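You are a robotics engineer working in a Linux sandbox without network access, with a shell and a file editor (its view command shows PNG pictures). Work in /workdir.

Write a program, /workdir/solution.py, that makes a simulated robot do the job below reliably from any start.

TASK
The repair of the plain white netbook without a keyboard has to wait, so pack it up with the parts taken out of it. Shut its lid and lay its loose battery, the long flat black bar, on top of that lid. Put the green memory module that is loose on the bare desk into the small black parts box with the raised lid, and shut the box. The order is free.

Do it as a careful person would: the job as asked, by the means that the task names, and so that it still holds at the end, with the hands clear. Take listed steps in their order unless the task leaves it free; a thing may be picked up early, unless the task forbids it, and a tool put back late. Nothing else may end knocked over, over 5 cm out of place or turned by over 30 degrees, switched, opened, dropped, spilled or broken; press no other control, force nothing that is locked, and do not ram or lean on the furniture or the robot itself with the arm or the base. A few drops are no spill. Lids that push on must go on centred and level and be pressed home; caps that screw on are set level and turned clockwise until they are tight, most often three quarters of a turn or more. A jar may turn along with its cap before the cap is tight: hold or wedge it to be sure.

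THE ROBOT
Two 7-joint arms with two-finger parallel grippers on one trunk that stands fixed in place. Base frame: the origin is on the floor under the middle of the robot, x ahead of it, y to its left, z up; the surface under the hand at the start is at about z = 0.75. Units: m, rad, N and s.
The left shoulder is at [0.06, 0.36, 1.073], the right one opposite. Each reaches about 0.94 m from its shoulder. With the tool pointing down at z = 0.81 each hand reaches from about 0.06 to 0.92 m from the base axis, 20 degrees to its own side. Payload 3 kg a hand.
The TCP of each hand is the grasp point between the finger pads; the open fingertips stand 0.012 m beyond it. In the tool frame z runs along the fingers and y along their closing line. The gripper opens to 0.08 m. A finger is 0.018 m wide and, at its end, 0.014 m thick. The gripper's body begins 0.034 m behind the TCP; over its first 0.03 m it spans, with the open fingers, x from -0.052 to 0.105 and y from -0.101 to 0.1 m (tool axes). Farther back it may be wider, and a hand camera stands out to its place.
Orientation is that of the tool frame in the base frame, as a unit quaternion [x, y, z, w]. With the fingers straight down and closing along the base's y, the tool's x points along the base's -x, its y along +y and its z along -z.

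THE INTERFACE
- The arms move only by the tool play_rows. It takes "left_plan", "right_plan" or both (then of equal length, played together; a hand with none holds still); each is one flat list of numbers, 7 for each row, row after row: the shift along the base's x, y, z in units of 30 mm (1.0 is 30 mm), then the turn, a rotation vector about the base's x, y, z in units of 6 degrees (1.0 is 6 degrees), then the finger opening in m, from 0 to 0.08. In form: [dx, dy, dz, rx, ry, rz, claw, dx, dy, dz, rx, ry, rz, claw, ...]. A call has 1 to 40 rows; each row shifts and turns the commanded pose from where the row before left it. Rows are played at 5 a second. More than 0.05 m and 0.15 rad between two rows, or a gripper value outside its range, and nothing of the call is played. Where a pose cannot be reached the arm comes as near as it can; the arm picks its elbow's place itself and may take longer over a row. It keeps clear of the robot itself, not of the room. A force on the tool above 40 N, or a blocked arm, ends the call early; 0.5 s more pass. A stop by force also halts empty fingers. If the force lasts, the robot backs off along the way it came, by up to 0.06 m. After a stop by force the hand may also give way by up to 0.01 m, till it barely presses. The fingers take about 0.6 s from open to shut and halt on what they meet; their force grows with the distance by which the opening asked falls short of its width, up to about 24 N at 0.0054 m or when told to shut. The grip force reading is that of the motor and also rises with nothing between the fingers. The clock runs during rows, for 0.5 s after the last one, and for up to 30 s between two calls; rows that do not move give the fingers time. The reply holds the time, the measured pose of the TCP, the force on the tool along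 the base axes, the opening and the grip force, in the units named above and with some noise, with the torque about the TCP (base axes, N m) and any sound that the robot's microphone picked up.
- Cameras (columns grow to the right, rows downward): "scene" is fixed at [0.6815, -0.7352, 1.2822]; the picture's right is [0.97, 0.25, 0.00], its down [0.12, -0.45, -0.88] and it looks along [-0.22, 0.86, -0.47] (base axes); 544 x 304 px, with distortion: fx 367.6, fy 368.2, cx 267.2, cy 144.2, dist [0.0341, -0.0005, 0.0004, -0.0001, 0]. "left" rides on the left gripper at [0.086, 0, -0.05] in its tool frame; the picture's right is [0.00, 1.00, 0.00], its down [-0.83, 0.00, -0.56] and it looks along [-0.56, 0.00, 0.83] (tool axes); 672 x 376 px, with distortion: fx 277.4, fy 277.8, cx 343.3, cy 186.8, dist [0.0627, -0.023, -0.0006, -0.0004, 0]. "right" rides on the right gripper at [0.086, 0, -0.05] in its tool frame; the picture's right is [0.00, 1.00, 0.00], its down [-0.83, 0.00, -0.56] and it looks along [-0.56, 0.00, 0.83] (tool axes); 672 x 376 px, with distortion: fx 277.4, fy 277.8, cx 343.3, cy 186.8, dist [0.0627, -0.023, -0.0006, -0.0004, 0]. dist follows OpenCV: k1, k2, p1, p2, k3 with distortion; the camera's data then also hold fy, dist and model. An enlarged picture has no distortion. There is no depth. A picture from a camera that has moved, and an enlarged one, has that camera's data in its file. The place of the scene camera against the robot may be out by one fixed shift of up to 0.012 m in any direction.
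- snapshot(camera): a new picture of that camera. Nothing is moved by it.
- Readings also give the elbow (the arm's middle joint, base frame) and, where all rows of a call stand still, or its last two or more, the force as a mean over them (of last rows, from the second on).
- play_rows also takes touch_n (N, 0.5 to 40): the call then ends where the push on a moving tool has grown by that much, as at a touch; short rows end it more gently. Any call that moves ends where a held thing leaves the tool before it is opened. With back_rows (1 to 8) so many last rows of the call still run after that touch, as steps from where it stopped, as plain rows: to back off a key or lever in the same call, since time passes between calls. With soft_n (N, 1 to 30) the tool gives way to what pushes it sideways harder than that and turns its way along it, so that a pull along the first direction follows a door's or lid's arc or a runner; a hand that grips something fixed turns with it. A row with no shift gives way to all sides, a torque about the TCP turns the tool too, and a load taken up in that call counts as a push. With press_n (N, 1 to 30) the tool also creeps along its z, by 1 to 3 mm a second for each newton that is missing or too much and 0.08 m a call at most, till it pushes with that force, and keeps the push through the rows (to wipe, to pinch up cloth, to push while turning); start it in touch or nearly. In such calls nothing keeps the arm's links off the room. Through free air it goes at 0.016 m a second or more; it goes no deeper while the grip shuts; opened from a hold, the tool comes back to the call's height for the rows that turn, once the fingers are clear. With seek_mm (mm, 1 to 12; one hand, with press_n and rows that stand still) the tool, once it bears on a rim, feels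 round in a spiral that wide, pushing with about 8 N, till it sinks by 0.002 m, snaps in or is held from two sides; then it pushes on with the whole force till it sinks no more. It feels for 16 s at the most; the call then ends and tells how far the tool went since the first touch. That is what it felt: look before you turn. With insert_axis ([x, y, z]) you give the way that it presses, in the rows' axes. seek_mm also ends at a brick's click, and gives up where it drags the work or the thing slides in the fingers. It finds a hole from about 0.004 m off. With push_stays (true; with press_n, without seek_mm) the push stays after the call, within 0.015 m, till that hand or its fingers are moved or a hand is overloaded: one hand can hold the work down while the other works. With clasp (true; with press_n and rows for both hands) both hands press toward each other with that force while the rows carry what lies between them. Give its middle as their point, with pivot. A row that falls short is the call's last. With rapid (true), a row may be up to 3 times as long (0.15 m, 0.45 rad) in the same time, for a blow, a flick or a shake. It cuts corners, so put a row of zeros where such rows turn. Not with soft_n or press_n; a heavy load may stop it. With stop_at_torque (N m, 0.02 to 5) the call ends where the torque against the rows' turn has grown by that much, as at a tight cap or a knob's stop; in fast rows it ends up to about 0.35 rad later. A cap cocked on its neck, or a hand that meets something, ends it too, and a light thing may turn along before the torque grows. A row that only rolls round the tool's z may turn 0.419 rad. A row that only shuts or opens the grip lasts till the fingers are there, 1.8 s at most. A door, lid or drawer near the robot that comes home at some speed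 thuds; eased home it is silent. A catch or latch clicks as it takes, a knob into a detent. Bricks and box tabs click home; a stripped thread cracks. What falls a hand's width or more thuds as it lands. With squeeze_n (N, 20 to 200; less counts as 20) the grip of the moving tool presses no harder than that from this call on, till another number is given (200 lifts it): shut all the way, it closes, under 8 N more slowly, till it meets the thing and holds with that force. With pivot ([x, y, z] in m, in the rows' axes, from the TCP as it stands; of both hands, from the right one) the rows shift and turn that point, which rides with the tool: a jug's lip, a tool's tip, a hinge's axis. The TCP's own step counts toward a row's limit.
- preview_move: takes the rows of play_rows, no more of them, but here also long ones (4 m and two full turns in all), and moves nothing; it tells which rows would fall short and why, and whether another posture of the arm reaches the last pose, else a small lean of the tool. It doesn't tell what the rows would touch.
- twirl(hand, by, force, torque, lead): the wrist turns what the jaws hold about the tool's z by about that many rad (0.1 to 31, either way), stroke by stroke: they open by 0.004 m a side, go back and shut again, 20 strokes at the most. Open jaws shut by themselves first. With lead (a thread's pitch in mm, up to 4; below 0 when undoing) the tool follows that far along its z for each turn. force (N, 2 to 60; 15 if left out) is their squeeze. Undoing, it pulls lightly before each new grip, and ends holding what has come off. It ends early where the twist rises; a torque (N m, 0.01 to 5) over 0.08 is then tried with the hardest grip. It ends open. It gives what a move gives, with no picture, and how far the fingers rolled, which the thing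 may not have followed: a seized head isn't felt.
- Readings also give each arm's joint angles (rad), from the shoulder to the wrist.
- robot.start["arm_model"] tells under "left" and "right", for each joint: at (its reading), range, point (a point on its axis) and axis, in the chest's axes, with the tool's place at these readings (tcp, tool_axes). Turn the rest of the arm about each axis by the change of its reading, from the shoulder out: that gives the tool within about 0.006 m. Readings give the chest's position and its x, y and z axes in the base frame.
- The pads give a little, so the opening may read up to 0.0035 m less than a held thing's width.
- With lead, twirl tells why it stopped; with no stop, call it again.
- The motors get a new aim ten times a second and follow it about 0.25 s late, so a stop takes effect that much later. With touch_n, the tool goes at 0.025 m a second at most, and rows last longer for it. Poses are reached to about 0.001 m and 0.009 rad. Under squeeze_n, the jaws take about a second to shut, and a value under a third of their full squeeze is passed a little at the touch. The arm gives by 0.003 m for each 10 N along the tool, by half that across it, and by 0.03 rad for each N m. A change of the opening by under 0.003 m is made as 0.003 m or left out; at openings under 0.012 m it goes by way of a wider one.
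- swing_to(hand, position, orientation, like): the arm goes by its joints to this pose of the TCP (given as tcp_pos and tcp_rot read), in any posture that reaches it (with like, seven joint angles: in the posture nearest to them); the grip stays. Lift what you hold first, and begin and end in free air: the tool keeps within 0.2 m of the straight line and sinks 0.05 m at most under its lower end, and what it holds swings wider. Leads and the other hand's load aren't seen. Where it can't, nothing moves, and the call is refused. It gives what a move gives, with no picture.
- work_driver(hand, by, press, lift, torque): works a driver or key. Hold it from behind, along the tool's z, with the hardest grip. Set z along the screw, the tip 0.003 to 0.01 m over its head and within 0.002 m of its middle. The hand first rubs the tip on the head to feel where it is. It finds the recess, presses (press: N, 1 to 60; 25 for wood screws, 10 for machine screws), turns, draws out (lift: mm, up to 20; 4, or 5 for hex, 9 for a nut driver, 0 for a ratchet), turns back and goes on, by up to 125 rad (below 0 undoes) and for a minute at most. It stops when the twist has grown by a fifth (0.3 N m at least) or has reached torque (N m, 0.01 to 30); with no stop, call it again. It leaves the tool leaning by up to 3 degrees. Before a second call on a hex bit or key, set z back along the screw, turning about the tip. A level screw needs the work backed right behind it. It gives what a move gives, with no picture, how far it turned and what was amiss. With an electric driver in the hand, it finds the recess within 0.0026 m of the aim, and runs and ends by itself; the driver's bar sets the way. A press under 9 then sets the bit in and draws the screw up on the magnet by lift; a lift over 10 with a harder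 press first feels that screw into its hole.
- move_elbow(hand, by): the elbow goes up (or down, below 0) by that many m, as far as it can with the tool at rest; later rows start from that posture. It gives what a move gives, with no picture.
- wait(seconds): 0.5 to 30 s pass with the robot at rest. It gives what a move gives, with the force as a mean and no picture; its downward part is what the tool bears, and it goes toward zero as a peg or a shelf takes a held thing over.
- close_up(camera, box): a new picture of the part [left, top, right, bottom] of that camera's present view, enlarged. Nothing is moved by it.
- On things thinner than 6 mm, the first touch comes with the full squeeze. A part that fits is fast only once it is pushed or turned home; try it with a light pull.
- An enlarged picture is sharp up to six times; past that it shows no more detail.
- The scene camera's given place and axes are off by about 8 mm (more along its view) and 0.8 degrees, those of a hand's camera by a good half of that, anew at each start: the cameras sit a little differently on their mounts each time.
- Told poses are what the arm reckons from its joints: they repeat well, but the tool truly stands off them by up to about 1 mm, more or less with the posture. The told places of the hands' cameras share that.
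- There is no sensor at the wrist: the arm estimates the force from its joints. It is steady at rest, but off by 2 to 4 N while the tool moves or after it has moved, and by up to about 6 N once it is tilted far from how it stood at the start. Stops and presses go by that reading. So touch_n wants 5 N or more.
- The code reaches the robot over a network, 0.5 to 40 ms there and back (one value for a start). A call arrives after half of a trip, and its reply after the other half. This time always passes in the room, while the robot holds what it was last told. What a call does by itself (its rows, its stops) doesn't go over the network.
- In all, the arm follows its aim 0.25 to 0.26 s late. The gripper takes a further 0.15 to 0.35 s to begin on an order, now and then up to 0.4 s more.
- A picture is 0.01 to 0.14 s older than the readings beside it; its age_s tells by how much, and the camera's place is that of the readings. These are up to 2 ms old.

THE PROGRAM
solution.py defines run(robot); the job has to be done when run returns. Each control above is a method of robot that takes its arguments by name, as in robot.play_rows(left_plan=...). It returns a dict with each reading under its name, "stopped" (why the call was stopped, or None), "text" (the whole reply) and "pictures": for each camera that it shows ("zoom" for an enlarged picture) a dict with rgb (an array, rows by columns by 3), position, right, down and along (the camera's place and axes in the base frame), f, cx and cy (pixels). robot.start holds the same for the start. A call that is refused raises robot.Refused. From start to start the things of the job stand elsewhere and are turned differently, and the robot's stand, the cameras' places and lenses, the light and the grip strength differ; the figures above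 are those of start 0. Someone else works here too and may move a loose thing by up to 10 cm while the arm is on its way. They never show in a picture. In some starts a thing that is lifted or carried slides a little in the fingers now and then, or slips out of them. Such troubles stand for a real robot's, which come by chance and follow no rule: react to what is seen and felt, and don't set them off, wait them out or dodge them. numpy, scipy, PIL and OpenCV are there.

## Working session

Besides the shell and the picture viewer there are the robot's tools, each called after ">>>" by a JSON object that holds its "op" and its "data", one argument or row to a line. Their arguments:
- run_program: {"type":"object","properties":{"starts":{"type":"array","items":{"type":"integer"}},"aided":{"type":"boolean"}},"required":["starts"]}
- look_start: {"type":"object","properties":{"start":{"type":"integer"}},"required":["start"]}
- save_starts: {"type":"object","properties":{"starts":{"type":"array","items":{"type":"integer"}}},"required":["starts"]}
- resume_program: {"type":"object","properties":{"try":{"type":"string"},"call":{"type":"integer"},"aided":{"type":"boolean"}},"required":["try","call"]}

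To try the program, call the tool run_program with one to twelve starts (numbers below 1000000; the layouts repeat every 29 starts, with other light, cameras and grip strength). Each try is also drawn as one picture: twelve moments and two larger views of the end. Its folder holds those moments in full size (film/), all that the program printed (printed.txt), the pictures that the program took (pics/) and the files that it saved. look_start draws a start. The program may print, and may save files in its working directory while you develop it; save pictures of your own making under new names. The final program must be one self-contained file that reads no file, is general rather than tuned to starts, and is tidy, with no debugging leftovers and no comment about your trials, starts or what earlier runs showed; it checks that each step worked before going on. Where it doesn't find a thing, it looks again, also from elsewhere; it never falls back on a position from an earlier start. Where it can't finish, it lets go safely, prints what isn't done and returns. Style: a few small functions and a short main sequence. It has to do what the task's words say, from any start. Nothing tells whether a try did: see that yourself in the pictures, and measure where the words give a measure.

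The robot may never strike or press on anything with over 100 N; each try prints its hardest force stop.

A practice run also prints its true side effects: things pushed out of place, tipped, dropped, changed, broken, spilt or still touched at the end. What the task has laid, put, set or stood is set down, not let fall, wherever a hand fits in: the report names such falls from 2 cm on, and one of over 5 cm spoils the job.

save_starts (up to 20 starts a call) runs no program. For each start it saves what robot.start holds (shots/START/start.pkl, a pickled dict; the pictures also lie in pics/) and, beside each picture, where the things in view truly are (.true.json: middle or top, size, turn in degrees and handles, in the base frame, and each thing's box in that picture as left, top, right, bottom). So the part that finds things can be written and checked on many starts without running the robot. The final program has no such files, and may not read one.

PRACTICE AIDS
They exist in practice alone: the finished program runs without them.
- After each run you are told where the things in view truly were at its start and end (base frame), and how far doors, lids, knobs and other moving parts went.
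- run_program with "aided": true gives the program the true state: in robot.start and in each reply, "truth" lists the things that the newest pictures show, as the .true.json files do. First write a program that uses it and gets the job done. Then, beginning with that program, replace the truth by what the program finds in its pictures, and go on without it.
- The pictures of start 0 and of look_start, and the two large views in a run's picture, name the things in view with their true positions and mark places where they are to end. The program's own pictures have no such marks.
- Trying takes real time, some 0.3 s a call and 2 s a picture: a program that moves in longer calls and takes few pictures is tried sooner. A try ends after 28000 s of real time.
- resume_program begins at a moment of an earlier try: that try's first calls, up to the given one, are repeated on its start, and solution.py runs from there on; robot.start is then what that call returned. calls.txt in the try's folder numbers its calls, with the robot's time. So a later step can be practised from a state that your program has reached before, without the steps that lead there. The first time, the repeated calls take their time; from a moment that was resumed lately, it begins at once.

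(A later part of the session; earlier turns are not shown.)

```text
truly, at the end (base frame, m): plain netbook lid middle [0.318, 0.2, 0.783], turned to -0.0 degrees (shut 0.0, open 115.0); netbook battery middle [0.313, 0.197, 0.797], turned -44.0 degrees; plain netbook middle [0.318, 0.2, 0.761], turned -62.0 degrees; memory module middle [0.816, -0.019, 0.76], turned -36.0 degrees; parts box middle [0.813, -0.023, 0.767], turned -125.0 degrees; parts box lid middle [0.812, -0.022, 0.784], turned to -0.0 degrees (shut 0.0, open 105.0); toothbrush middle [0.392, -0.533, 0.756], turned 21.0 degrees; dusting brush middle [0.368, -0.481, 0.756], turned 23.0 degrees; long flat screwdriver middle [0.434, -0.566, 0.763], turned 30.0 degrees; touchpad connector strip middle [0.374, 0.434, 0.75], turned -38.0 degrees; charging plug middle [0.586, -0.46, 0.756], turned 8.0 degrees; screw tin middle [0.393, -0.286, 0.764], turned -90.0 degrees; volume dial middle [0.678, 0.322, 0.869], turned to 60.0 degrees (shut 0.0, open 240.0); precision screwdriver middle [0.58, -0.334, 0.761], turned -90.0 degrees; voltage dial middle [0.723, -0.472, 0.842], turned to 0.0 degrees (shut 0.0, open 240.0); spare netbook keyboard middle [0.335, -0.78, 0.752], turned -86.0 degrees
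truly, parts that move: plain netbook lid turns from 0 (shut) to 115 (open) degrees: 134.3 at the start, -0 to 134.3 on the way, -0 at the end; parts box lid turns from 0 (shut) to 105 (open) degrees: 100 at the start, -0 to 101.4 on the way, -0 at the end; volume dial turns from 0 (shut) to 240 (open) degrees: 60 at the start, 60 to 60 on the way, 60 at the end; stickered netbook lid turns from 0 (shut) to 115 (open) degrees: -0 at the start, -0 to -0 on the way, -0 at the end; disc lid turns from 0 (shut) to 80 (open) degrees: -0 at the start, -0 to -0 on the way, -0 at the end; power supply switch turns from -12 (shut) to 12 (open) degrees: -12 at the start, -12 to -12 on the way, -12 at the end; mode switch slides from 0 (shut) to 18 (open) mm: 0 at the start, 0 to 0 on the way, 0 at the end; tuning dial turns from 0 (shut) to 240 (open) degrees: 60 at the start, 60 to 60 on the way, 60 at the end
Setback: the battery is not in the fingers

start 707: the program ran to its end; ended at 438 s after 137 calls; force stops 0; side effects: none; picture: runs/048_start707/film.png
truly, at the start (base frame, m): plain netbook lid middle [0.448, 0.272, 0.843], turned to 134.3 degrees (shut 0.0, open 115.0); netbook battery middle [0.55, -0.225, 0.759], turned 0.0 degrees; plain netbook middle [0.32, 0.202, 0.761], turned -61.0 degrees; memory module middle [0.34, -0.15, 0.752], turned -90.0 degrees; parts box middle [0.783, 0.002, 0.765], turned 4.0 degrees; parts box lid middle [0.778, 0.068, 0.835], turned to 100.0 degrees (shut 0.0, open 105.0); volume dial middle [0.678, 0.322, 0.869], turned to 60.0 degrees (shut 0.0, open 240.0); disc lid middle [0.689, 0.232, 0.865], turned to -0.0 degrees (shut 0.0, open 80.0); mode switch middle [0.705, 0.329, 0.866], slid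 to 0.0 (shut 0.0, open 0.018); tuning dial middle [0.678, 0.142, 0.869], turned to 60.0 degrees (shut 0.0, open 240.0); play button middle [0.706, 0.144, 0.863], slid to -0.0 (shut 0.0, open 0.002); carrying handle middle [0.754, 0.232, 0.85], turned to -0.0 degrees (shut 0.0, open 90.0); cd radio middle [0.682, 0.232, 0.806], turned -90.0 degrees; power supply switch middle [0.721, -0.397, 0.837], turned to -12.0 degrees (shut -12.0, open 12.0); cross bit middle [0.58, -0.265, 0.758], turned -90.0 degrees; stickered netbook lid middle [0.498, -0.032, 0.782], turned to -0.0 degrees (shut 0.0, open 115.0)
truly, at the end (base frame, m): plain netbook lid middle [0.318, 0.201, 0.783], turned to -0.0 degrees (shut 0.0, open 115.0); netbook battery middle [0.315, 0.201, 0.797], turned -41.0 degrees; plain netbook middle [0.319, 0.201, 0.761], turned -61.0 degrees; memory module middle [0.782, 0.001, 0.759], turned -85.0 degrees; parts box middle [0.778, 0.002, 0.765], turned 4.0 degrees; parts box lid middle [0.778, 0.001, 0.783], turned to -0.0 degrees (shut 0.0, open 105.0); toothbrush middle [0.392, -0.533, 0.756], turned 21.0 degrees; dusting brush middle [0.368, -0.481, 0.756], turned 23.0 degrees; long flat screwdriver middle [0.434, -0.566, 0.763], turned 30.0 degrees; rubber pad middle [0.405, -0.314, 0.753], turned -5.0 degrees; charging plug middle [0.586, -0.46, 0.756], turned 8.0 degrees; screw tin middle [0.393, -0.286, 0.764], turned -90.0 degrees; volume dial middle [0.678, 0.322, 0.869], turned to 60.0 degrees (shut 0.0, open 240.0); precision screwdriver middle [0.58, -0.334, 0.761], turned -90.0 degrees; voltage dial middle [0.723, -0.472, 0.842], turned to 0.0 degrees (shut 0.0, open 240.0); spare netbook keyboard middle [0.335, -0.78, 0.752], turned -86.0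 degrees
truly, parts that move: plain netbook lid turns from 0 (shut) to 115 (open) degrees: 134.3 at the start, -0 to 134.3 on the way, -0 at the end; parts box lid turns from 0 (shut) to 105 (open) degrees: 100 at the start, -0 to 100.1 on the way, -0 at the end; volume dial turns from 0 (shut) to 240 (open) degrees: 60 at the start, 60 to 60 on the way, 60 at the end; disc lid turns from 0 (shut) to 80 (open) degrees: -0 at the start, -0 to -0 on the way, -0 at the end; mode switch slides from 0 (shut) to 18 (open) mm: 0 at the start, 0 to 0 on the way, 0 at the end; tuning dial turns from 0 (shut) to 240 (open) degrees: 60 at the start, 60 to 60 on the way, 60 at the end; play button slides from 0 (shut) to 2 (open) mm: -0 at the start, -0 to -0 on the way, -0 at the end; carrying handle turns from 0 (shut) to 90 (open) degrees: -0 at the start, -0 to -0 on the way, -0 at the end

start 708: the program ran to its end; ended at 527 s after 167 calls; force stops 2, the hardest at 40 N; side effects: none; picture: runs/048_start708/film.png
truly, at the start (base frame, m): plain netbook lid middle [0.448, 0.272, 0.843], turned to 134.3 degrees (shut 0.0, open 115.0); netbook battery middle [0.55, -0.225, 0.759], turned 0.0 degrees; plain netbook middle [0.32, 0.202, 0.761], turned -61.0 degrees; memory module middle [0.34, -0.15, 0.752], turned -90.0 degrees; parts box middle [0.777, -0.043, 0.765], turned -84.0 degrees; parts box lid middle [0.843, -0.037, 0.835], turned to 100.0 degrees (shut 0.0, open 105.0); tuning dial middle [0.678, 0.142, 0.869], turned to 60.0 degrees (shut 0.0, open 240.0); disc lid middle [0.689, 0.232, 0.865], turned to -0.0 degrees (shut 0.0, open 80.0); power supply switch middle [0.721, -0.397, 0.837], turned to -12.0 degrees (shut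 -12.0, open 12.0); volume dial middle [0.678, 0.322, 0.869], turned to 60.0 degrees (shut 0.0, open 240.0); play button middle [0.706, 0.144, 0.863], slid to -0.0 (shut 0.0, open 0.002); mode switch middle [0.705, 0.329, 0.866], slid to 0.0 (shut 0.0, open 0.018); voltage dial middle [0.723, -0.472, 0.842], turned to 0.0 degrees (shut 0.0, open 240.0); cross bit middle [0.58, -0.265, 0.758], turned -90.0 degrees; bench power supply middle [0.755, -0.362, 0.792], turned -91.0 degrees; precision screwdriver middle [0.58, -0.334, 0.761], turned -90.0 degrees
truly, at the end (base frame, m): plain netbook lid middle [0.318, 0.201, 0.783], turned to -0.0 degrees (shut 0.0, open 115.0); netbook battery middle [0.318, 0.199, 0.797], turned -42.0 degrees; plain netbook middle [0.318, 0.201, 0.761], turned -62.0 degrees; memory module middle [0.779, -0.047, 0.759], turned 5.0 degrees; parts box middle [0.778, -0.043, 0.765], turned -85.0 degrees; parts box lid middle [0.778, -0.043, 0.783], turned to -0.0 degrees (shut 0.0, open 105.0); toothbrush middle [0.392, -0.533, 0.756], turned 21.0 degrees; dusting brush middle [0.368, -0.481, 0.756], turned 23.0 degrees; long flat screwdriver middle [0.434, -0.566, 0.763], turned 30.0 degrees; charging plug middle [0.586, -0.46, 0.756], turned 8.0 degrees; screw tin middle [0.393, -0.286, 0.764], turned -90.0 degrees; volume dial middle [0.678, 0.322, 0.869], turned to 60.0 degrees (shut 0.0, open 240.0); precision screwdriver middle [0.58, -0.334, 0.761], turned -90.0 degrees; spare netbook keyboard middle [0.335, -0.78, 0.752], turned -86.0 degrees; power supply switch middle [0.721, -0.397, 0.837], turned to -12.0 degrees (shut -12.0, open 12.0)
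truly, parts that move: plain netbook lid turns from 0 (shut) to 115 (open) degrees: 134.3 at the start, -0 to 134.3 on the way, -0 at the end; parts box lid turns from 0 (shut) to 105 (open) degrees: 100 at the start, -0 to 100.1 on the way, -0 at the end; tuning dial turns from 0 (shut) to 240 (open) degrees: 60 at the start, 60 to 60 on the way, 60 at the end; disc lid turns from 0 (shut) to 80 (open) degrees: -0 at the start, -0 to -0 on the way, -0 at the end; power supply switch turns from -12 (shut) to 12 (open) degrees: -12 at the start, -12 to -12 on the way, -12 at the end; volume dial turns from 0 (shut) to 240 (open) degrees: 60 at the start, 60 to 60 on the way, 60 at the end; play button slides from 0 (shut) to 2 (open) mm: -0 at the start, -0 to -0 on the way, -0 at the end; mode switch slides from 0 (shut) to 18 (open) mm: 0 at the start, 0 to 0 on the way, 0 at the end
Setback: the memory module is not in the fingers

start 709: the program ran to its end; ended at 429 s after 135 calls; force stops 0; side effects: none; picture: runs/048_start709/film.png
truly, at the start (base frame, m): plain netbook lid middle [0.448, 0.272, 0.843], turned to 134.3 degrees (shut 0.0, open 115.0); netbook battery middle [0.55, -0.225, 0.759], turned 0.0 degrees; plain netbook middle [0.32, 0.202, 0.761], turned -61.0 degrees; memory module middle [0.34, -0.15, 0.752], turned -90.0 degrees; parts box middle [0.81, -0.024, 0.768], turned 60.0 degrees; parts box lid middle [0.748, 0.012, 0.833], turned to 100.8 degrees (shut 0.0, open 105.0); power supply switch middle [0.721, -0.397, 0.837], turned to -12.0 degrees (shut -12.0, open 12.0); volume dial middle [0.678, 0.322, 0.869], turned to 60.0 degrees (shut 0.0, open 240.0); mode switch middle [0.705, 0.329, 0.866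], slid to 0.0 (shut 0.0, open 0.018); wire loop middle [0.688, -0.158, 0.752], turned -90.0 degrees; bench power supply middle [0.755, -0.362, 0.792], turned -91.0 degrees; cross bit middle [0.58, -0.265, 0.758], turned -90.0 degrees; disc lid middle [0.689, 0.232, 0.865], turned to -0.0 degrees (shut 0.0, open 80.0); voltage dial middle [0.723, -0.472, 0.842], turned to 0.0 degrees (shut 0.0, open 240.0); precision screwdriver middle [0.58, -0.334, 0.761], turned -90.0 degrees; tuning dial middle [0.678, 0.142, 0.869], turned to 60.0 degrees (shut 0.0, open 240.0)
truly, at the end (base frame, m): plain netbook lid middle [0.318, 0.201, 0.783], turned to -0.0 degrees (shut 0.0, open 115.0); netbook battery middle [0.317, 0.2, 0.797], turned -41.0 degrees; plain netbook middle [0.318, 0.201, 0.761], turned -61.0 degrees; memory module middle [0.813, -0.014, 0.761], turned -27.0 degrees; parts box middle [0.81, -0.023, 0.768], turned 59.0 degrees; parts box lid middle [0.809, -0.023, 0.786], turned to -0.0 degrees (shut 0.0, open 105.0); toothbrush middle [0.392, -0.533, 0.756], turned 21.0 degrees; dusting brush middle [0.368, -0.481, 0.756], turned 23.0 degrees; long flat screwdriver middle [0.434, -0.566, 0.763], turned 30.0 degrees; charging plug middle [0.586, -0.46, 0.756], turned 8.0 degrees; screw tin middle [0.393, -0.286, 0.764], turned -90.0 degrees; volume dial middle [0.678, 0.322, 0.869], turned to 60.0 degrees (shut 0.0, open 240.0); precision screwdriver middle [0.58, -0.335, 0.761], turned -90.0 degrees; spare netbook keyboard middle [0.335, -0.78, 0.752], turned -86.0 degrees; power supply switch middle [0.721, -0.397, 0.837], turned to -12.0 degrees (shut -12.0, open 12.0)
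truly, parts that move: plain netbook lid turns from 0 (shut) to 115 (open) degrees: 134.3 at the start, -0 to 134.3 on the way, -0 at the end; parts box lid turns from 0 (shut) to 105 (open) degrees: 100.8 at the start, -0 to 103.3 on the way, -0 at the end; power supply switch turns from -12 (shut) to 12 (open) degrees: -12 at the start, -12 to -12 on the way, -12 at the end; volume dial turns from 0 (shut) to 240 (open) degrees: 60 at the start, 60 to 60 on the way, 60 at the end; mode switch slides from 0 (shut) to 18 (open) mm: 0 at the start, 0 to 0 on the way, 0 at the end; disc lid turns from 0 (shut) to 80 (open) degrees: -0 at the start, -0 to -0 on the way, -0 at the end; voltage dial turns from 0 (shut) to 240 (open) degrees: 0 at the start, 0 to 0 on the way, 0 at the end; tuning dial turns from 0 (shut) to 240 (open) degrees: 60 at the start, 60 to 60 on the way, 60 at the end

start 710: the program ran to its end; ended at 435 s after 135 calls; force stops 0; side effects: none; picture: runs/048_start710/film.png
truly, at the start (base frame, m): plain netbook lid middle [0.448, 0.272, 0.843], turned to 134.3 degrees (shut 0.0, open 115.0); netbook battery middle [0.55, -0.225, 0.759], turned 0.0 degrees; plain netbook middle [0.32, 0.202, 0.761], turned -61.0 degrees; memory module middle [0.34, -0.15, 0.752], turned -90.0 degrees; parts box middle [0.799, -0.022, 0.765], turned 97.0 degrees; parts box lid middle [0.74, -0.029, 0.836], turned to 92.9 degrees (shut 0.0, open 105.0); disc lid middle [0.689, 0.232, 0.865], turned to -0.0 degrees (shut 0.0, open 80.0); volume dial middle [0.678, 0.322, 0.869], turned to 60.0 degrees (shut 0.0, open 240.0); tuning dial middle [0.678, 0.142, 0.869], turned to 60.0 degrees (shut 0.0, open 240.0); mode switch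 middle [0.705, 0.329, 0.866], slid to 0.0 (shut 0.0, open 0.018); play button middle [0.706, 0.144, 0.863], slid to -0.0 (shut 0.0, open 0.002); cross bit middle [0.58, -0.265, 0.758], turned -90.0 degrees; plain netbook power button middle [0.428, 0.139, 0.776], slid to -0.0 (shut 0.0, open 0.001); cd radio middle [0.682, 0.232, 0.806], turned -90.0 degrees; stickered netbook lid middle [0.498, -0.032, 0.782], turned to -0.0 degrees (shut 0.0, open 115.0); wire loop middle [0.688, -0.158, 0.752], turned -90.0 degrees
truly, at the end (base frame, m): plain netbook lid middle [0.317, 0.201, 0.783], turned to -0.0 degrees (shut 0.0, open 115.0); netbook battery middle [0.316, 0.199, 0.797], turned 98.0 degrees; plain netbook middle [0.318, 0.201, 0.761], turned -61.0 degrees; memory module middle [0.8, -0.02, 0.759], turned 10.0 degrees; parts box middle [0.799, -0.032, 0.765], turned 98.0 degrees; parts box lid middle [0.8, -0.032, 0.783], turned to -0.0 degrees (shut 0.0, open 105.0); toothbrush middle [0.392, -0.533, 0.756], turned 21.0 degrees; dusting brush middle [0.368, -0.481, 0.756], turned 23.0 degrees; long flat screwdriver middle [0.434, -0.566, 0.763], turned 30.0 degrees; charging plug middle [0.586, -0.46, 0.756], turned 8.0 degrees; screw tin middle [0.393, -0.286, 0.764], turned -90.0 degrees; volume dial middle [0.678, 0.322, 0.869], turned to 60.0 degrees (shut 0.0, open 240.0); precision screwdriver middle [0.58, -0.334, 0.761], turned -90.0 degrees; spare netbook keyboard middle [0.335, -0.78, 0.752], turned -86.0 degrees; mode switch middle [0.705, 0.329, 0.866], slid to 0.0 (shut 0.0, open 0.018); power supply switch middle [0.721, -0.397, 0.837], turned to -12.0 degrees (shut -12.0, open 12.0)
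truly, parts that move: plain netbook lid turns from 0 (shut) to 115 (open) degrees: 134.3 at the start, -0 to 134.3 on the way, -0 at the end; parts box lid turns from 0 (shut) to 105 (open) degrees: 92.9 at the start, -0 to 93 on the way, -0 at the end; disc lid turns from 0 (shut) to 80 (open) degrees: -0 at the start, -0 to -0 on the way, -0 at the end; volume dial turns from 0 (shut) to 240 (open) degrees: 60 at the start, 60 to 60 on the way, 60 at the end; tuning dial turns from 0 (shut) to 240 (open) degrees: 60 at the start, 60 to 60 on the way, 60 at the end; mode switch slides from 0 (shut) to 18 (open) mm: 0 at the start, 0 to 0 on the way, 0 at the end; play button slides from 0 (shut) to 2 (open) mm: -0 at the start, -0 to -0 on the way, -0 at the end; plain netbook power button slides from 0 (shut) to 1 (open) mm: -0 at the start, -0 to -0 on the way, -0 at the end

start 711: the program ran to its end; ended at 434 s after 135 calls; force stops 2, the hardest at 40 N; side effects: none; picture: runs/048_start711/film.png
truly, at the start (base frame, m): plain netbook lid middle [0.448, 0.272, 0.843], turned to 134.3 degrees (shut 0.0, open 115.0); netbook battery middle [0.55, -0.225, 0.759], turned 0.0 degrees; plain netbook middle [0.32, 0.202, 0.761], turned -61.0 degrees; memory module middle [0.34, -0.15, 0.752], turned -90.0 degrees; parts box middle [0.763, -0.036, 0.765], turned 94.0 degrees; parts box lid middle [0.697, -0.041, 0.835], turned to 100.0 degrees (shut 0.0, open 105.0); tuning dial middle [0.678, 0.142, 0.869], turned to 60.0 degrees (shut 0.0, open 240.0); disc lid middle [0.689, 0.232, 0.865], turned to -0.0 degrees (shut 0.0, open 80.0); volume dial middle [0.678, 0.322, 0.869], turned to 60.0 degrees (shut 0.0, open 240.0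); play button middle [0.706, 0.144, 0.863], slid to -0.0 (shut 0.0, open 0.002); plain netbook power button middle [0.428, 0.139, 0.776], slid to -0.0 (shut 0.0, open 0.001); mode switch middle [0.705, 0.329, 0.866], slid to 0.0 (shut 0.0, open 0.018); cd radio middle [0.682, 0.232, 0.806], turned -90.0 degrees; stickered netbook lid middle [0.498, -0.032, 0.782], turned to -0.0 degrees (shut 0.0, open 115.0); carrying handle middle [0.754, 0.232, 0.85], turned to -0.0 degrees (shut 0.0, open 90.0); stickered netbook top cover middle [0.493, -0.033, 0.765], turned -80.0 degrees
truly, at the end (base frame, m): plain netbook lid middle [0.318, 0.2, 0.783], turned to -0.0 degrees (shut 0.0, open 115.0); netbook battery middle [0.293, 0.22, 0.796], turned -41.0 degrees; plain netbook middle [0.319, 0.2, 0.761], turned -62.0 degrees; memory module middle [0.763, -0.035, 0.759], turned 5.0 degrees; parts box middle [0.765, -0.037, 0.765], turned 94.0 degrees; parts box lid middle [0.765, -0.037, 0.783], turned to -0.0 degrees (shut 0.0, open 105.0); toothbrush middle [0.392, -0.533, 0.756], turned 21.0 degrees; dusting brush middle [0.368, -0.481, 0.756], turned 23.0 degrees; long flat screwdriver middle [0.434, -0.566, 0.763], turned 30.0 degrees; charging plug middle [0.586, -0.46, 0.756], turned 8.0 degrees; screw tin middle [0.393, -0.286, 0.764], turned -90.0 degrees; volume dial middle [0.678, 0.322, 0.869], turned to 60.0 degrees (shut 0.0, open 240.0); precision screwdriver middle [0.58, -0.334, 0.761], turned -90.0 degrees; spare netbook keyboard middle [0.335, -0.78, 0.752], turned -86.0 degrees; power supply switch middle [0.721, -0.397, 0.837], turned to -12.0 degrees (shut -12.0, open 12.0)
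truly, parts that move: plain netbook lid turns from 0 (shut) to 115 (open) degrees: 134.3 at the start, -0 to 134.3 on the way, -0 at the end; parts box lid turns from 0 (shut) to 105 (open) degrees: 100 at the start, -0 to 100.1 on the way, -0 at the end; tuning dial turns from 0 (shut) to 240 (open) degrees: 60 at the start, 60 to 60 on the way, 60 at the end; disc lid turns from 0 (shut) to 80 (open) degrees: -0 at the start, -0 to -0 on the way, -0 at the end; volume dial turns from 0 (shut) to 240 (open) degrees: 60 at the start, 60 to 60 on the way, 60 at the end; play button slides from 0 (shut) to 2 (open) mm: -0 at the start, -0 to -0 on the way, -0 at the end; plain netbook power button slides from 0 (shut) to 1 (open) mm: -0 at the start, -0 to -0 on the way, -0 at the end; mode switch slides from 0 (shut) to 18 (open) mm: 0 at the start, 0 to 0 on the way, 0 at the end

start 712: the program ran to its end; ended at 454 s after 137 calls; force stops 0; side effects: none; picture: runs/048_start712/film.png
truly, at the start (base frame, m): plain netbook lid middle [0.448, 0.272, 0.843], turned to 134.3 degrees (shut 0.0, open 115.0); netbook battery middle [0.55, -0.225, 0.759], turned 0.0 degrees; plain netbook middle [0.32, 0.202, 0.761], turned -61.0 degrees; memory module middle [0.34, -0.15, 0.752], turned -90.0 degrees; parts box middle [0.782, 0.006, 0.765], turned -2.0 degrees; parts box lid middle [0.785, 0.077, 0.834], turned to 105.0 degrees (shut 0.0, open 105.0); volume dial middle [0.678, 0.322, 0.869], turned to 60.0 degrees (shut 0.0, open 240.0); disc lid middle [0.689, 0.232, 0.865], turned to -0.0 degrees (shut 0.0, open 80.0); mode switch middle [0.705, 0.329, 0.866], slid to 0.0 (shut 0.0, open 0.018); tuning dial middle [0.678, 0.142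, 0.869], turned to 60.0 degrees (shut 0.0, open 240.0); power supply switch middle [0.721, -0.397, 0.837], turned to -12.0 degrees (shut -12.0, open 12.0); wire loop middle [0.688, -0.158, 0.752], turned -90.0 degrees; play button middle [0.706, 0.144, 0.863], slid to -0.0 (shut 0.0, open 0.002); plain netbook power button middle [0.428, 0.139, 0.776], slid to -0.0 (shut 0.0, open 0.001); cd radio middle [0.682, 0.232, 0.806], turned -90.0 degrees; cross bit middle [0.58, -0.265, 0.758], turned -90.0 degrees
truly, at the end (base frame, m): plain netbook lid middle [0.318, 0.201, 0.783], turned to -0.0 degrees (shut 0.0, open 115.0); netbook battery middle [0.32, 0.199, 0.797], turned -41.0 degrees; plain netbook middle [0.319, 0.201, 0.761], turned -61.0 degrees; memory module middle [0.782, 0.007, 0.759], turned -94.0 degrees; parts box middle [0.776, 0.006, 0.765], turned -3.0 degrees; parts box lid middle [0.776, 0.005, 0.783], turned to -0.0 degrees (shut 0.0, open 105.0); toothbrush middle [0.392, -0.533, 0.756], turned 21.0 degrees; dusting brush middle [0.368, -0.481, 0.756], turned 23.0 degrees; long flat screwdriver middle [0.434, -0.566, 0.763], turned 30.0 degrees; charging plug middle [0.586, -0.46, 0.756], turned 8.0 degrees; screw tin middle [0.393, -0.286, 0.764], turned -90.0 degrees; volume dial middle [0.678, 0.322, 0.869], turned to 60.0 degrees (shut 0.0, open 240.0); precision screwdriver middle [0.58, -0.334, 0.761], turned -90.0 degrees; voltage dial middle [0.723, -0.472, 0.842], turned to 0.0 degrees (shut 0.0, open 240.0); spare netbook keyboard middle [0.335, -0.78, 0.752], turned -86.0 degrees; mode switch middle [0.705, 0.329, 0.866], slid to 0.0 (shut 0.0, open 0.018)
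truly, parts that move: plain netbook lid turns from 0 (shut) to 115 (open) degrees: 134.3 at the start, -0 to 134.3 on the way, -0 at the end; parts box lid turns from 0 (shut) to 105 (open) degrees: 105 at the start, -0 to 105 on the way, -0 at the end; volume dial turns from 0 (shut) to 240 (open) degrees: 60 at the start, 60 to 60 on the way, 60 at the end; disc lid turns from 0 (shut) to 80 (open) degrees: -0 at the start, -0 to -0 on the way, -0 at the end; mode switch slides from 0 (shut) to 18 (open) mm: 0 at the start, 0 to 0 on the way, 0 at the end; tuning dial turns from 0 (shut) to 240 (open) degrees: 60 at the start, 60 to 60 on the way, 60 at the end; power supply switch turns from -12 (shut) to 12 (open) degrees: -12 at the start, -12 to -12 on the way, -12 at the end; play button slides from 0 (shut) to 2 (open) mm: -0 at the start, -0 to -0 on the way, -0 at the end

start 713: the program ran to its end; ended at 441 s after 137 calls; force stops 0; side effects: none; picture: runs/048_start713/film.png
truly, at the start (base frame, m): plain netbook lid middle [0.448, 0.322, 0.843], turned to 134.3 degrees (shut 0.0, open 115.0); netbook battery middle [0.55, -0.175, 0.759], turned 0.0 degrees; plain netbook middle [0.32, 0.252, 0.761], turned -61.0 degrees; memory module middle [0.34, -0.1, 0.752], turned -90.0 degrees; parts box middle [0.784, 0.017, 0.765], turned 98.0 degrees; parts box lid middle [0.729, 0.009, 0.836], turned to 89.0 degrees (shut 0.0, open 105.0); volume dial middle [0.678, 0.372, 0.869], turned to 60.0 degrees (shut 0.0, open 240.0); mode switch middle [0.705, 0.379, 0.866], slid to 0.0 (shut 0.0, open 0.018); disc lid middle [0.689, 0.282, 0.865], turned to -0.0 degrees (shut 0.0, open 80.0); tuning dial middle [0.678, 0.192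, 0.869], turned to 60.0 degrees (shut 0.0, open 240.0); play button middle [0.706, 0.194, 0.863], slid to -0.0 (shut 0.0, open 0.002); carrying handle middle [0.754, 0.282, 0.85], turned to -0.0 degrees (shut 0.0, open 90.0); stickered netbook lid middle [0.498, 0.018, 0.782], turned to -0.0 degrees (shut 0.0, open 115.0); stickered netbook top cover middle [0.493, 0.017, 0.765], turned -80.0 degrees; cd radio middle [0.682, 0.282, 0.806], turned -90.0 degrees; cross bit middle [0.58, -0.215, 0.758], turned -90.0 degrees
truly, at the end (base frame, m): plain netbook lid middle [0.317, 0.25, 0.783], turned to -0.0 degrees (shut 0.0, open 115.0); netbook battery middle [0.314, 0.249, 0.797], turned 98.0 degrees; plain netbook middle [0.318, 0.25, 0.761], turned -62.0 degrees; memory module middle [0.785, 0.016, 0.759], turned -172.0 degrees; parts box middle [0.782, 0.025, 0.765], turned 99.0 degrees; parts box lid middle [0.782, 0.025, 0.783], turned to -0.0 degrees (shut 0.0, open 105.0); toothbrush middle [0.392, -0.483, 0.756], turned 21.0 degrees; long flat screwdriver middle [0.434, -0.516, 0.763], turned 30.0 degrees; dusting brush middle [0.368, -0.431, 0.756], turned 23.0 degrees; volume dial middle [0.678, 0.372, 0.869], turned to 60.0 degrees (shut 0.0, open 240.0); spare netbook keyboard middle [0.335, -0.73, 0.752], turned -86.0 degrees; charging plug middle [0.586, -0.41, 0.756], turned 8.0 degrees; carton flap middle [0.581, -0.792, 0.848], turned to -0.0 degrees (shut 0.0, open 120.0); plain netbook top cover middle [0.313, 0.247, 0.765], turned -62.0 degrees; voltage dial middle [0.723, -0.421, 0.842], turned to 0.0 degrees (shut 0.0, open 240.0); screw tin middle [0.393, -0.235, 0.764], turned -90.0 degrees
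truly, parts that move: plain netbook lid turns from 0 (shut) to 115 (open) degrees: 134.3 at the start, -0 to 134.3 on the way, -0 at the end; parts box lid turns from 0 (shut) to 105 (open) degrees: 89 at the start, -0 to 89 on the way, -0 at the end; volume dial turns from 0 (shut) to 240 (open) degrees: 60 at the start, 60 to 60 on the way, 60 at the end; mode switch slides from 0 (shut) to 18 (open) mm: 0 at the start, 0 to 0 on the way, 0 at the end; disc lid turns from 0 (shut) to 80 (open) degrees: -0 at the start, -0 to -0 on the way, -0 at the end; tuning dial turns from 0 (shut) to 240 (open) degrees: 60 at the start, 60 to 60 on the way, 60 at the end; play button slides from 0 (shut) to 2 (open) mm: -0 at the start, -0 to -0 on the way, -0 at the end; carrying handle turns from 0 (shut) to 90 (open) degrees: -0 at the start, -0 to -0 on the way, -0 at the end

start 714: the program ran to its end; ended at 588 s after 189 calls; force stops 0; side effects: none; picture: runs/048_start714/film.png
truly, at the start (base frame, m): plain netbook lid middle [0.448, 0.272, 0.843], turned to 134.3 degrees (shut 0.0, open 115.0); netbook battery middle [0.55, -0.225, 0.759], turned 0.0 degrees; plain netbook middle [0.32, 0.202, 0.761], turned -61.0 degrees; memory module middle [0.34, -0.15, 0.752], turned -90.0 degrees; parts box middle [0.84, -0.063, 0.767], turned 165.0 degrees; parts box lid middle [0.819, -0.131, 0.836], turned to 104.4 degrees (shut 0.0, open 105.0); volume dial middle [0.678, 0.322, 0.869], turned to 60.0 degrees (shut 0.0, open 240.0); disc lid middle [0.689, 0.232, 0.865], turned to -0.0 degrees (shut 0.0, open 80.0); mode switch middle [0.705, 0.329, 0.866], slid to 0.0 (shut 0.0, open 0.018); tuning dial middle [0.678, 0.142, 0.869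], turned to 60.0 degrees (shut 0.0, open 240.0); power supply switch middle [0.721, -0.397, 0.837], turned to -12.0 degrees (shut -12.0, open 12.0); play button middle [0.706, 0.144, 0.863], slid to -0.0 (shut 0.0, open 0.002); carrying handle middle [0.754, 0.232, 0.85], turned to -0.0 degrees (shut 0.0, open 90.0); voltage dial middle [0.723, -0.472, 0.842], turned to 0.0 degrees (shut 0.0, open 240.0); cd radio middle [0.682, 0.232, 0.806], turned -90.0 degrees; cross bit middle [0.58, -0.265, 0.758], turned -90.0 degrees
truly, at the end (base frame, m): plain netbook lid middle [0.318, 0.201, 0.783], turned to -0.0 degrees (shut 0.0, open 115.0); netbook battery middle [0.317, 0.201, 0.797], turned -41.0 degrees; plain netbook middle [0.318, 0.201, 0.761], turned -61.0 degrees; memory module middle [0.847, -0.063, 0.761], turned 93.0 degrees; parts box middle [0.834, -0.063, 0.767], turned 165.0 degrees; parts box lid middle [0.833, -0.063, 0.785], turned to -0.0 degrees (shut 0.0, open 105.0); toothbrush middle [0.392, -0.533, 0.756], turned 21.0 degrees; dusting brush middle [0.368, -0.481, 0.756], turned 23.0 degrees; long flat screwdriver middle [0.434, -0.566, 0.763], turned 30.0 degrees; charging plug middle [0.586, -0.46, 0.756], turned 8.0 degrees; screw tin middle [0.393, -0.286, 0.764], turned -90.0 degrees; volume dial middle [0.678, 0.322, 0.869], turned to 60.0 degrees (shut 0.0, open 240.0); precision screwdriver middle [0.58, -0.334, 0.761], turned -90.0 degrees; voltage dial middle [0.723, -0.472, 0.842], turned to 0.0 degrees (shut 0.0, open 240.0); spare netbook keyboard middle [0.335, -0.78, 0.752], turned -86.0 degrees; power supply switch middle [0.721, -0.397, 0.837], turned to -12.0 degrees (shut -12.0, open 12.0)
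truly, parts that move: plain netbook lid turns from 0 (shut) to 115 (open) degrees: 134.3 at the start, -0 to 134.3 on the way, -0 at the end; parts box lid turns from 0 (shut) to 105 (open) degrees: 104.4 at the start, -0 to 105 on the way, -0 at the end; volume dial turns from 0 (shut) to 240 (open) degrees: 60 at the start, 60 to 60 on the way, 60 at the end; disc lid turns from 0 (shut) to 80 (open) degrees: -0 at the start, -0 to -0 on the way, -0 at the end; mode switch slides from 0 (shut) to 18 (open) mm: 0 at the start, 0 to 0 on the way, 0 at the end; tuning dial turns from 0 (shut) to 240 (open) degrees: 60 at the start, 60 to 60 on the way, 60 at the end; power supply switch turns from -12 (shut) to 12 (open) degrees: -12 at the start, -12 to -12 on the way, -12 at the end; play button slides from 0 (shut) to 2 (open) mm: -0 at the start, -0 to -0 on the way, -0 at the end
Setback: a finger came down on something near the battery
Setback: the left hand lost what it held
```

View /workdir/runs/048_start711/film.png

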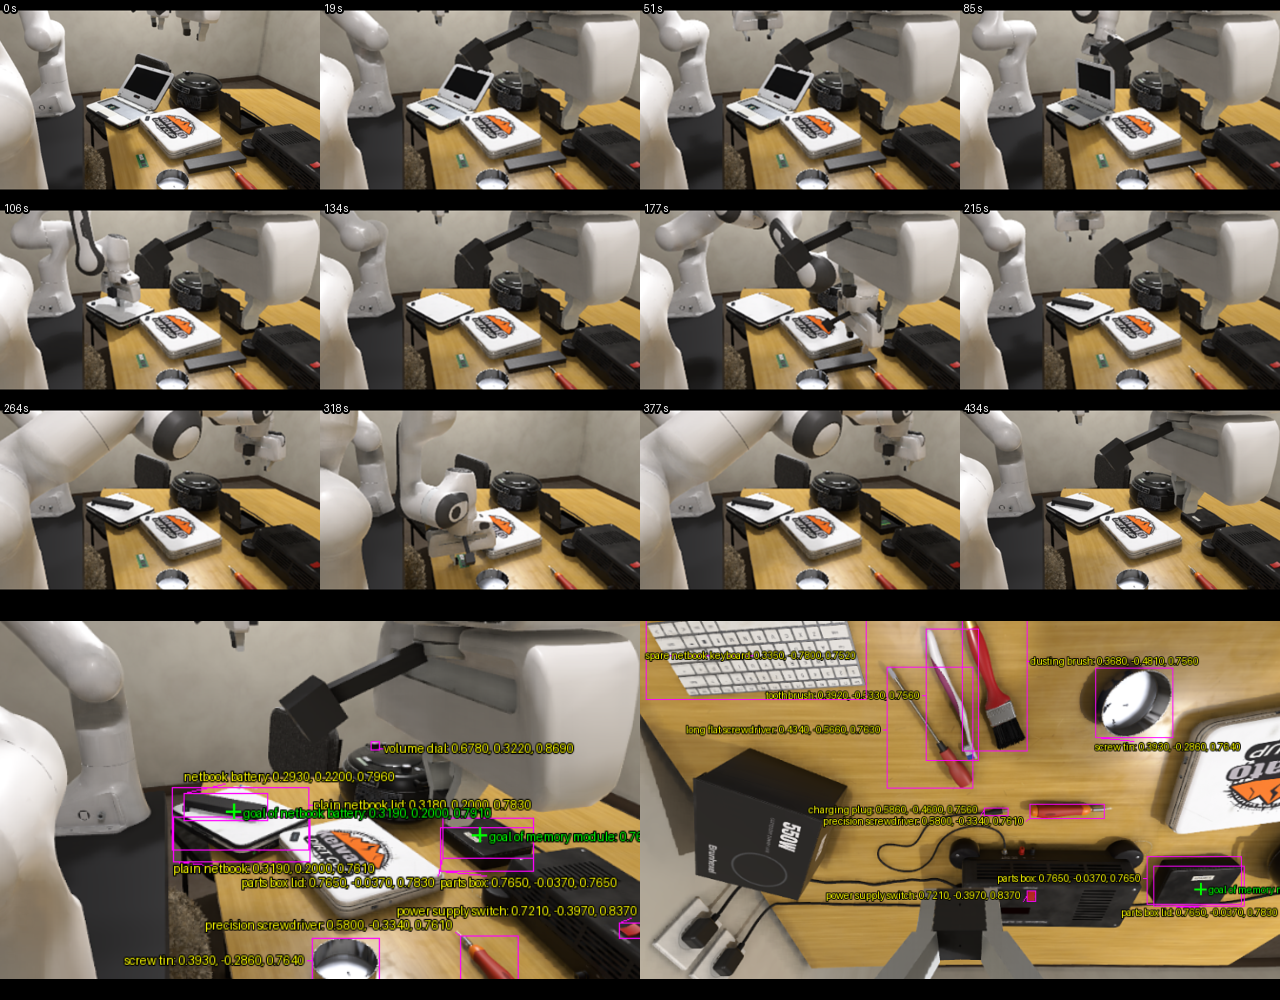

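View /workdir/runs/048_start714/film.png

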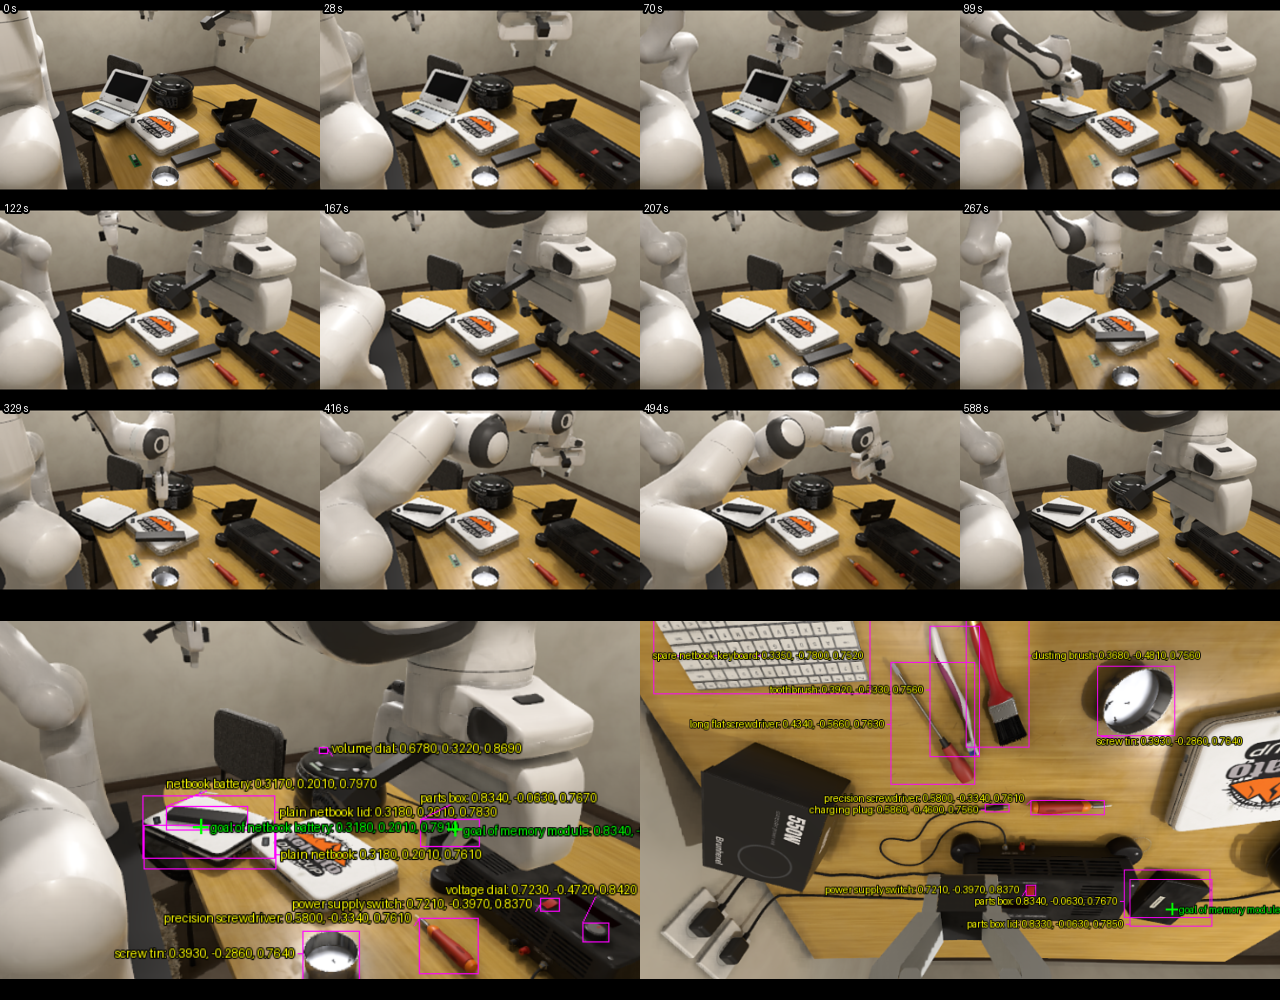

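```bash
cd /workdir/runs; for s in 708 711 714; do echo == $s; ls 048_start$s; grep -n -i "stop\|force\|left the" 048_start$s/calls.txt | cut -c1-220 | head -30; done; cat ../dev/lg.sh
```

```text
== 708
calls.txt
film
film.png
pics
printed.txt
solution.py
== 711
calls.txt
film
film.png
pics
printed.txt
solution.py
== 714
calls.txt
film
film.png
pics
printed.txt
solution.py
#!/bin/bash
grep -v " view \|plan_grip\|plan_drop\|plan_shut" /workdir/runs/*_start$1/log.txt | grep -v "} at .* None  $" | sed 's/stopped in row \([0-9]*\) ([a-z]* hand): the force on the tool.\{0,25\}/TOUCH\1/; s/{.touch_n.: \([0-9]*\)}/tn\1/; s/  */ /g; s/memory //; s/parts //' | cut -c1-${2:-170}
```

```bash
cd /workdir/runs; sed -n 1,140p 048_start711/calls.txt | cut -c1-110 | grep -v snapshot | head -100; cat 048_start711/printed.txt; ls 048_start711/film
```

```text
1 2.7 s play_rows
2 3.6 s swing_to
3 5.8 s play_rows
5 9.8 s play_rows
7 13.8 s play_rows
9 19.5 s play_rows
10 20.8 s swing_to
11 24.1 s play_rows
13 28.1 s play_rows
15 32.1 s play_rows
17 42.3 s play_rows
18 43.8 s swing_to
19 46.5 s play_rows
21 50.7 s play_rows
23 54.9 s play_rows
25 70.3 s play_rows
26 72.3 s play_rows
27 76.1 s play_rows
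28 84.6 s play_rows
29 93.1 s play_rows
30 96.5 s play_rows
31 99.6 s play_rows
32 101.7 s play_rows
33 104.8 s play_rows
34 106.0 s play_rows
35 108.4 s play_rows
36 114.2 s play_rows
38 118.4 s play_rows
40 122.6 s play_rows
42 133.9 s play_rows
43 135.4 s swing_to
44 138.3 s play_rows
46 142.5 s play_rows
48 146.7 s play_rows
50 164.4 s play_rows
51 166.0 s swing_to
52 170.8 s play_rows
53 176.8 s play_rows
54 179.8 s play_rows
55 183.1 s play_rows
56 184.7 s play_rows
57 185.6 s play_rows
58 190.6 s play_rows
59 192.5 s play_rows
60 196.6 s play_rows
61 198.0 s play_rows
62 200.9 s play_rows
63 202.0 s play_rows
64 204.1 s play_rows
65 205.8 s play_rows
66 207.6 s play_rows
67 210.7 s play_rows
69 214.9 s play_rows
71 219.1 s play_rows
73 234.7 s play_rows
75 238.8 s play_rows
77 243.1 s play_rows
79 249.0 s play_rows
80 250.2 s swing_to
81 254.8 s play_rows
83 259.8 s play_rows
85 264.0 s play_rows
87 278.0 s play_rows
89 282.2 s play_rows
91 286.4 s play_rows
93 299.6 s play_rows
94 305.5 s play_rows
95 308.5 s play_rows
96 311.6 s play_rows
97 312.7 s play_rows
98 313.7 s play_rows
99 317.8 s play_rows
100 319.1 s play_rows
101 324.4 s play_rows
102 325.9 s play_rows
103 329.3 s play_rows
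104 331.0 s play_rows
105 333.5 s play_rows
106 335.2 s play_rows
107 337.2 s play_rows
108 342.7 s play_rows
109 344.3 s swing_to
110 348.5 s play_rows
112 352.7 s play_rows
114 356.9 s play_rows
116 362.9 s play_rows
117 364.8 s swing_to
118 368.7 s play_rows
120 372.9 s play_rows
122 377.1 s play_rows
124 401.8 s play_rows
125 403.3 s play_rows
126 407.2 s play_rows
127 415.8 s play_rows
128 417.3 s play_rows
129 419.4 s play_rows
130 420.8 s play_rows
131 424.9 s play_rows
132 427.4 s play_rows
133 429.5 s play_rows
00_0s.png
01_19s.png
02_51s.png
03_85s.png
04_106s.png
05_134s.png
06_177s.png
07_215s.png
08_264s.png
09_318s.png
10_377s.png
11_434s.png
```

```bash
cd /workdir/dev; cat build.sh; cat parts/z_debug.py; cat resume.py
```

```text
#!/bin/bash
cd /workdir/dev/parts; cat a_*.py b_*.py c_*.py d_*.py e_*.py > ../sol.py
if [ "$1" = clean ]; then cp ../sol.py /workdir/solution.py; else cat ../sol.py z_debug.py > /workdir/solution.py; fi
python3 -c "import ast;ast.parse(open('/workdir/solution.py').read())"; wc -l ../sol.py


import time, pickle
np.set_printoptions(precision=3, suppress=True, linewidth=200)
_log = open("log.txt", "w", buffering=1)
_T0 = time.time()
def _say(*a): print(f"{time.time()-_T0:5.0f}", *a, file=_log)
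def _wrap(owner, name, show):
    f = owner[name] if isinstance(owner, dict) else getattr(owner, name)
    def g(*a, **k):
        r = f(*a, **k); show(r, *a, **k); return r
    if isinstance(owner, dict): owner[name] = g
    else: setattr(owner, name, g)
_G = globals()
_wrap(_G, "find", lambda r, v, k, c, rad: _say("find", k.name, len(v), "views r", rad, "->", round(r.evidence), r.thing and r.thing.pose))
_wrap(_G, "plan_shutting", lambda r, *a: _say("plan_shut", r[1].name, round(r[0], 2), "entry", r[2], "press", r[4]))
_wrap(_G, "plan_grip", lambda r, b, a, t, o, *x: _say("plan_grip", a.name, round(o, 3), t.kind.blocks[0][1][1], round(r.cost, 2), r.pose, round(r.opening, 3)))
_wrap(_G, "plan_drop", lambda r, b, g, h, *x: _say("   plan_drop", h.kind.name, round(r[0], 2), r[1], "gap %.3f margin %.3f spare %.3f" % (h.gap(posed(HAND, r[1])).min(), h.margins(posed(g.load, r[1])).min(), g.arm.spare(r[1])[0])))
_play = Arm.play
def _played(s, goals, step, **how):
    had = bool(s.load); r = "SLIP"
    try: r = _play(s, goals, step, **how); return r
    finally:
        short = "SHORT " + s.reply["text"].split("out of reach")[1][:150] if "out of reach" in s.reply["text"] else ""
        if r or how or had or short or not goals:
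            _say("play", s.name, "t", s.reply["t"], how, "at", s.pose(), "F", s.reply[s.name + "_force"], "open", s.width(), r and r[:70], "CLICK" * ("click" in s.reply["text"]), "THUD" * ("thud" in s.reply["text"]) + short)
Arm.play = _played
_VIEWS = []
_vinit = View.__init__
def _vi(s, camera, picture):
    _vinit(s, camera, picture); p = dict(picture); p["rgb"] = cv2.imencode(".png", p["rgb"])[1]
    _VIEWS.append([camera, p, []]); _say("view", len(_VIEWS) - 1, camera, s.eye)
View.__init__ = _vi
def _seen(r, arm, *a): _VIEWS[-1][2] = [posed(block, arm.pose()) for block in fingers(arm.width())]
_wrap(Arm, "look", _seen)
_print = print
_run = run
def run(robot):
    global print
    def print(*a, **k):
        _print(*a, **k)
        if "file" not in k: _say("PRINT", *a)
    try: _run(robot)
    finally: pickle.dump(_VIEWS, open("views.pkl", "wb")); _say("end")
_MAPS = []
def _mapped(r, s, *ig):
    if ig: _MAPS.append(np.uint8((s.heights - DESK) * 1000)); pickle.dump(_MAPS, open("maps.pkl", "wb"))
_wrap(Bench, "map_heights", _mapped)
_wrap(_G, "plan_transfer", lambda r, b, t, *x: _say("chosen", r[0].arm.name, "cost %.2f offset %.3f opening %.3f pitch %.2f" % (r[0].cost, r[0].load[:, 0].mean(), r[0].opening, np.hypot(*r[0].pose[4:])), "skew %.2f" % ((r[0].pose[3] - t.pose[3] + np.pi / 2) % np.pi - np.pi / 2), "to", r[1]))
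_wrap(Bench, "clearing", lambda r, s: (_say("clearing", r.at, r.blocks[0][2]), np.save("free0.npy", s.free[0]), np.save("heights.npy", s.heights)))


_run_logged = run
def _resumed(robot):
    robot.start.setdefault("arm_model", {'left': {'point': [[0.06, 0.36, 0.0], [0.06, 0.36, 0.0], [-0.0593, 0.3645, 0.2926], [0.0167, 0.3573, 0.3237], [0.4064, 0.3239, 0.2877], [0.4064, 0.3239, 0.2877], [0.4942, 0.3168, 0.1807]]}, 'right': {'point': [[0.06, -0.36, 0.0], [0.06, -0.36, 0.0], [0.0925, -0.3518, 0.3142], [0.17, -0.3248, 0.3055], [0.5381, -0.1968, 0.2569], [0.5381, -0.1968, 0.2569], [0.6212, -0.1677, 0.1499]]}})
    bench = Bench(robot)
    for arm in bench.arms: arm.reply = dict(robot.start)
    robot.start["left_joint angles"], robot.start["right_joint angles"] = [0.038, -0.387, 0.052, 2.262, 0.021, 1.267, 0.08], [0.248, 0.106, 0.087, 1.801, -0.01, 1.236, 0.337]
    attempt(bench, stow, MODULE, BOX, BOX_FLOOR) and attempt(bench, shut, BOX)
    attempt(bench, lambda bench: bench.use(None))
_run = _resumed
```

```bash
cd /workdir/dev; cp ../solution.py clean_048.py; ./build.sh; cat resume.py >> ../solution.py; grep -h "40 N\|4[0-9]\.[0-9] N" ../runs/*/log.txt 2>/dev/null | cut -c1-230 | tail -20
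```

```text
733 ../sol.py
   30 PRINT over 0.0005 0 (0, 0) (0, 0.04) -0.8 8 -> [0.    0.001 0.   ] turn -0.02 stopped in row 2 (right hand): the force on the tool passed its limit at 40 N (the readings are from after the stop); the commanded pose is now th
   18 PRINT over 0.0005 0 (0, 0) (0, 0.04) 0.8 -0.002 -> [0.001 0.004 0.   ] turn 0.05 stopped in row 5 (right hand): the force on the tool passed its limit at 40 N (the readings are from after the stop); the commanded pose is now
   34 PRINT over 0.0004 0.022 (0, 0.4) (0.0, 0.04) 0 -0.002 -> [0.    0.003 0.   ] turn 0.00 stopped in row 5 (right hand): the force on the tool passed its limit at 40 N (the readings are from after the stop); the commanded pose 
   40 PRINT over 0.0004 0.022 (0, 0.4) (0.0, -0.04) 0 9 -> [ 0.    -0.005  0.   ] turn 0.00 stopped in row 6 (right hand): the force on the tool passed its limit at 40 N (the readings are from after the stop); the commanded pose i
```

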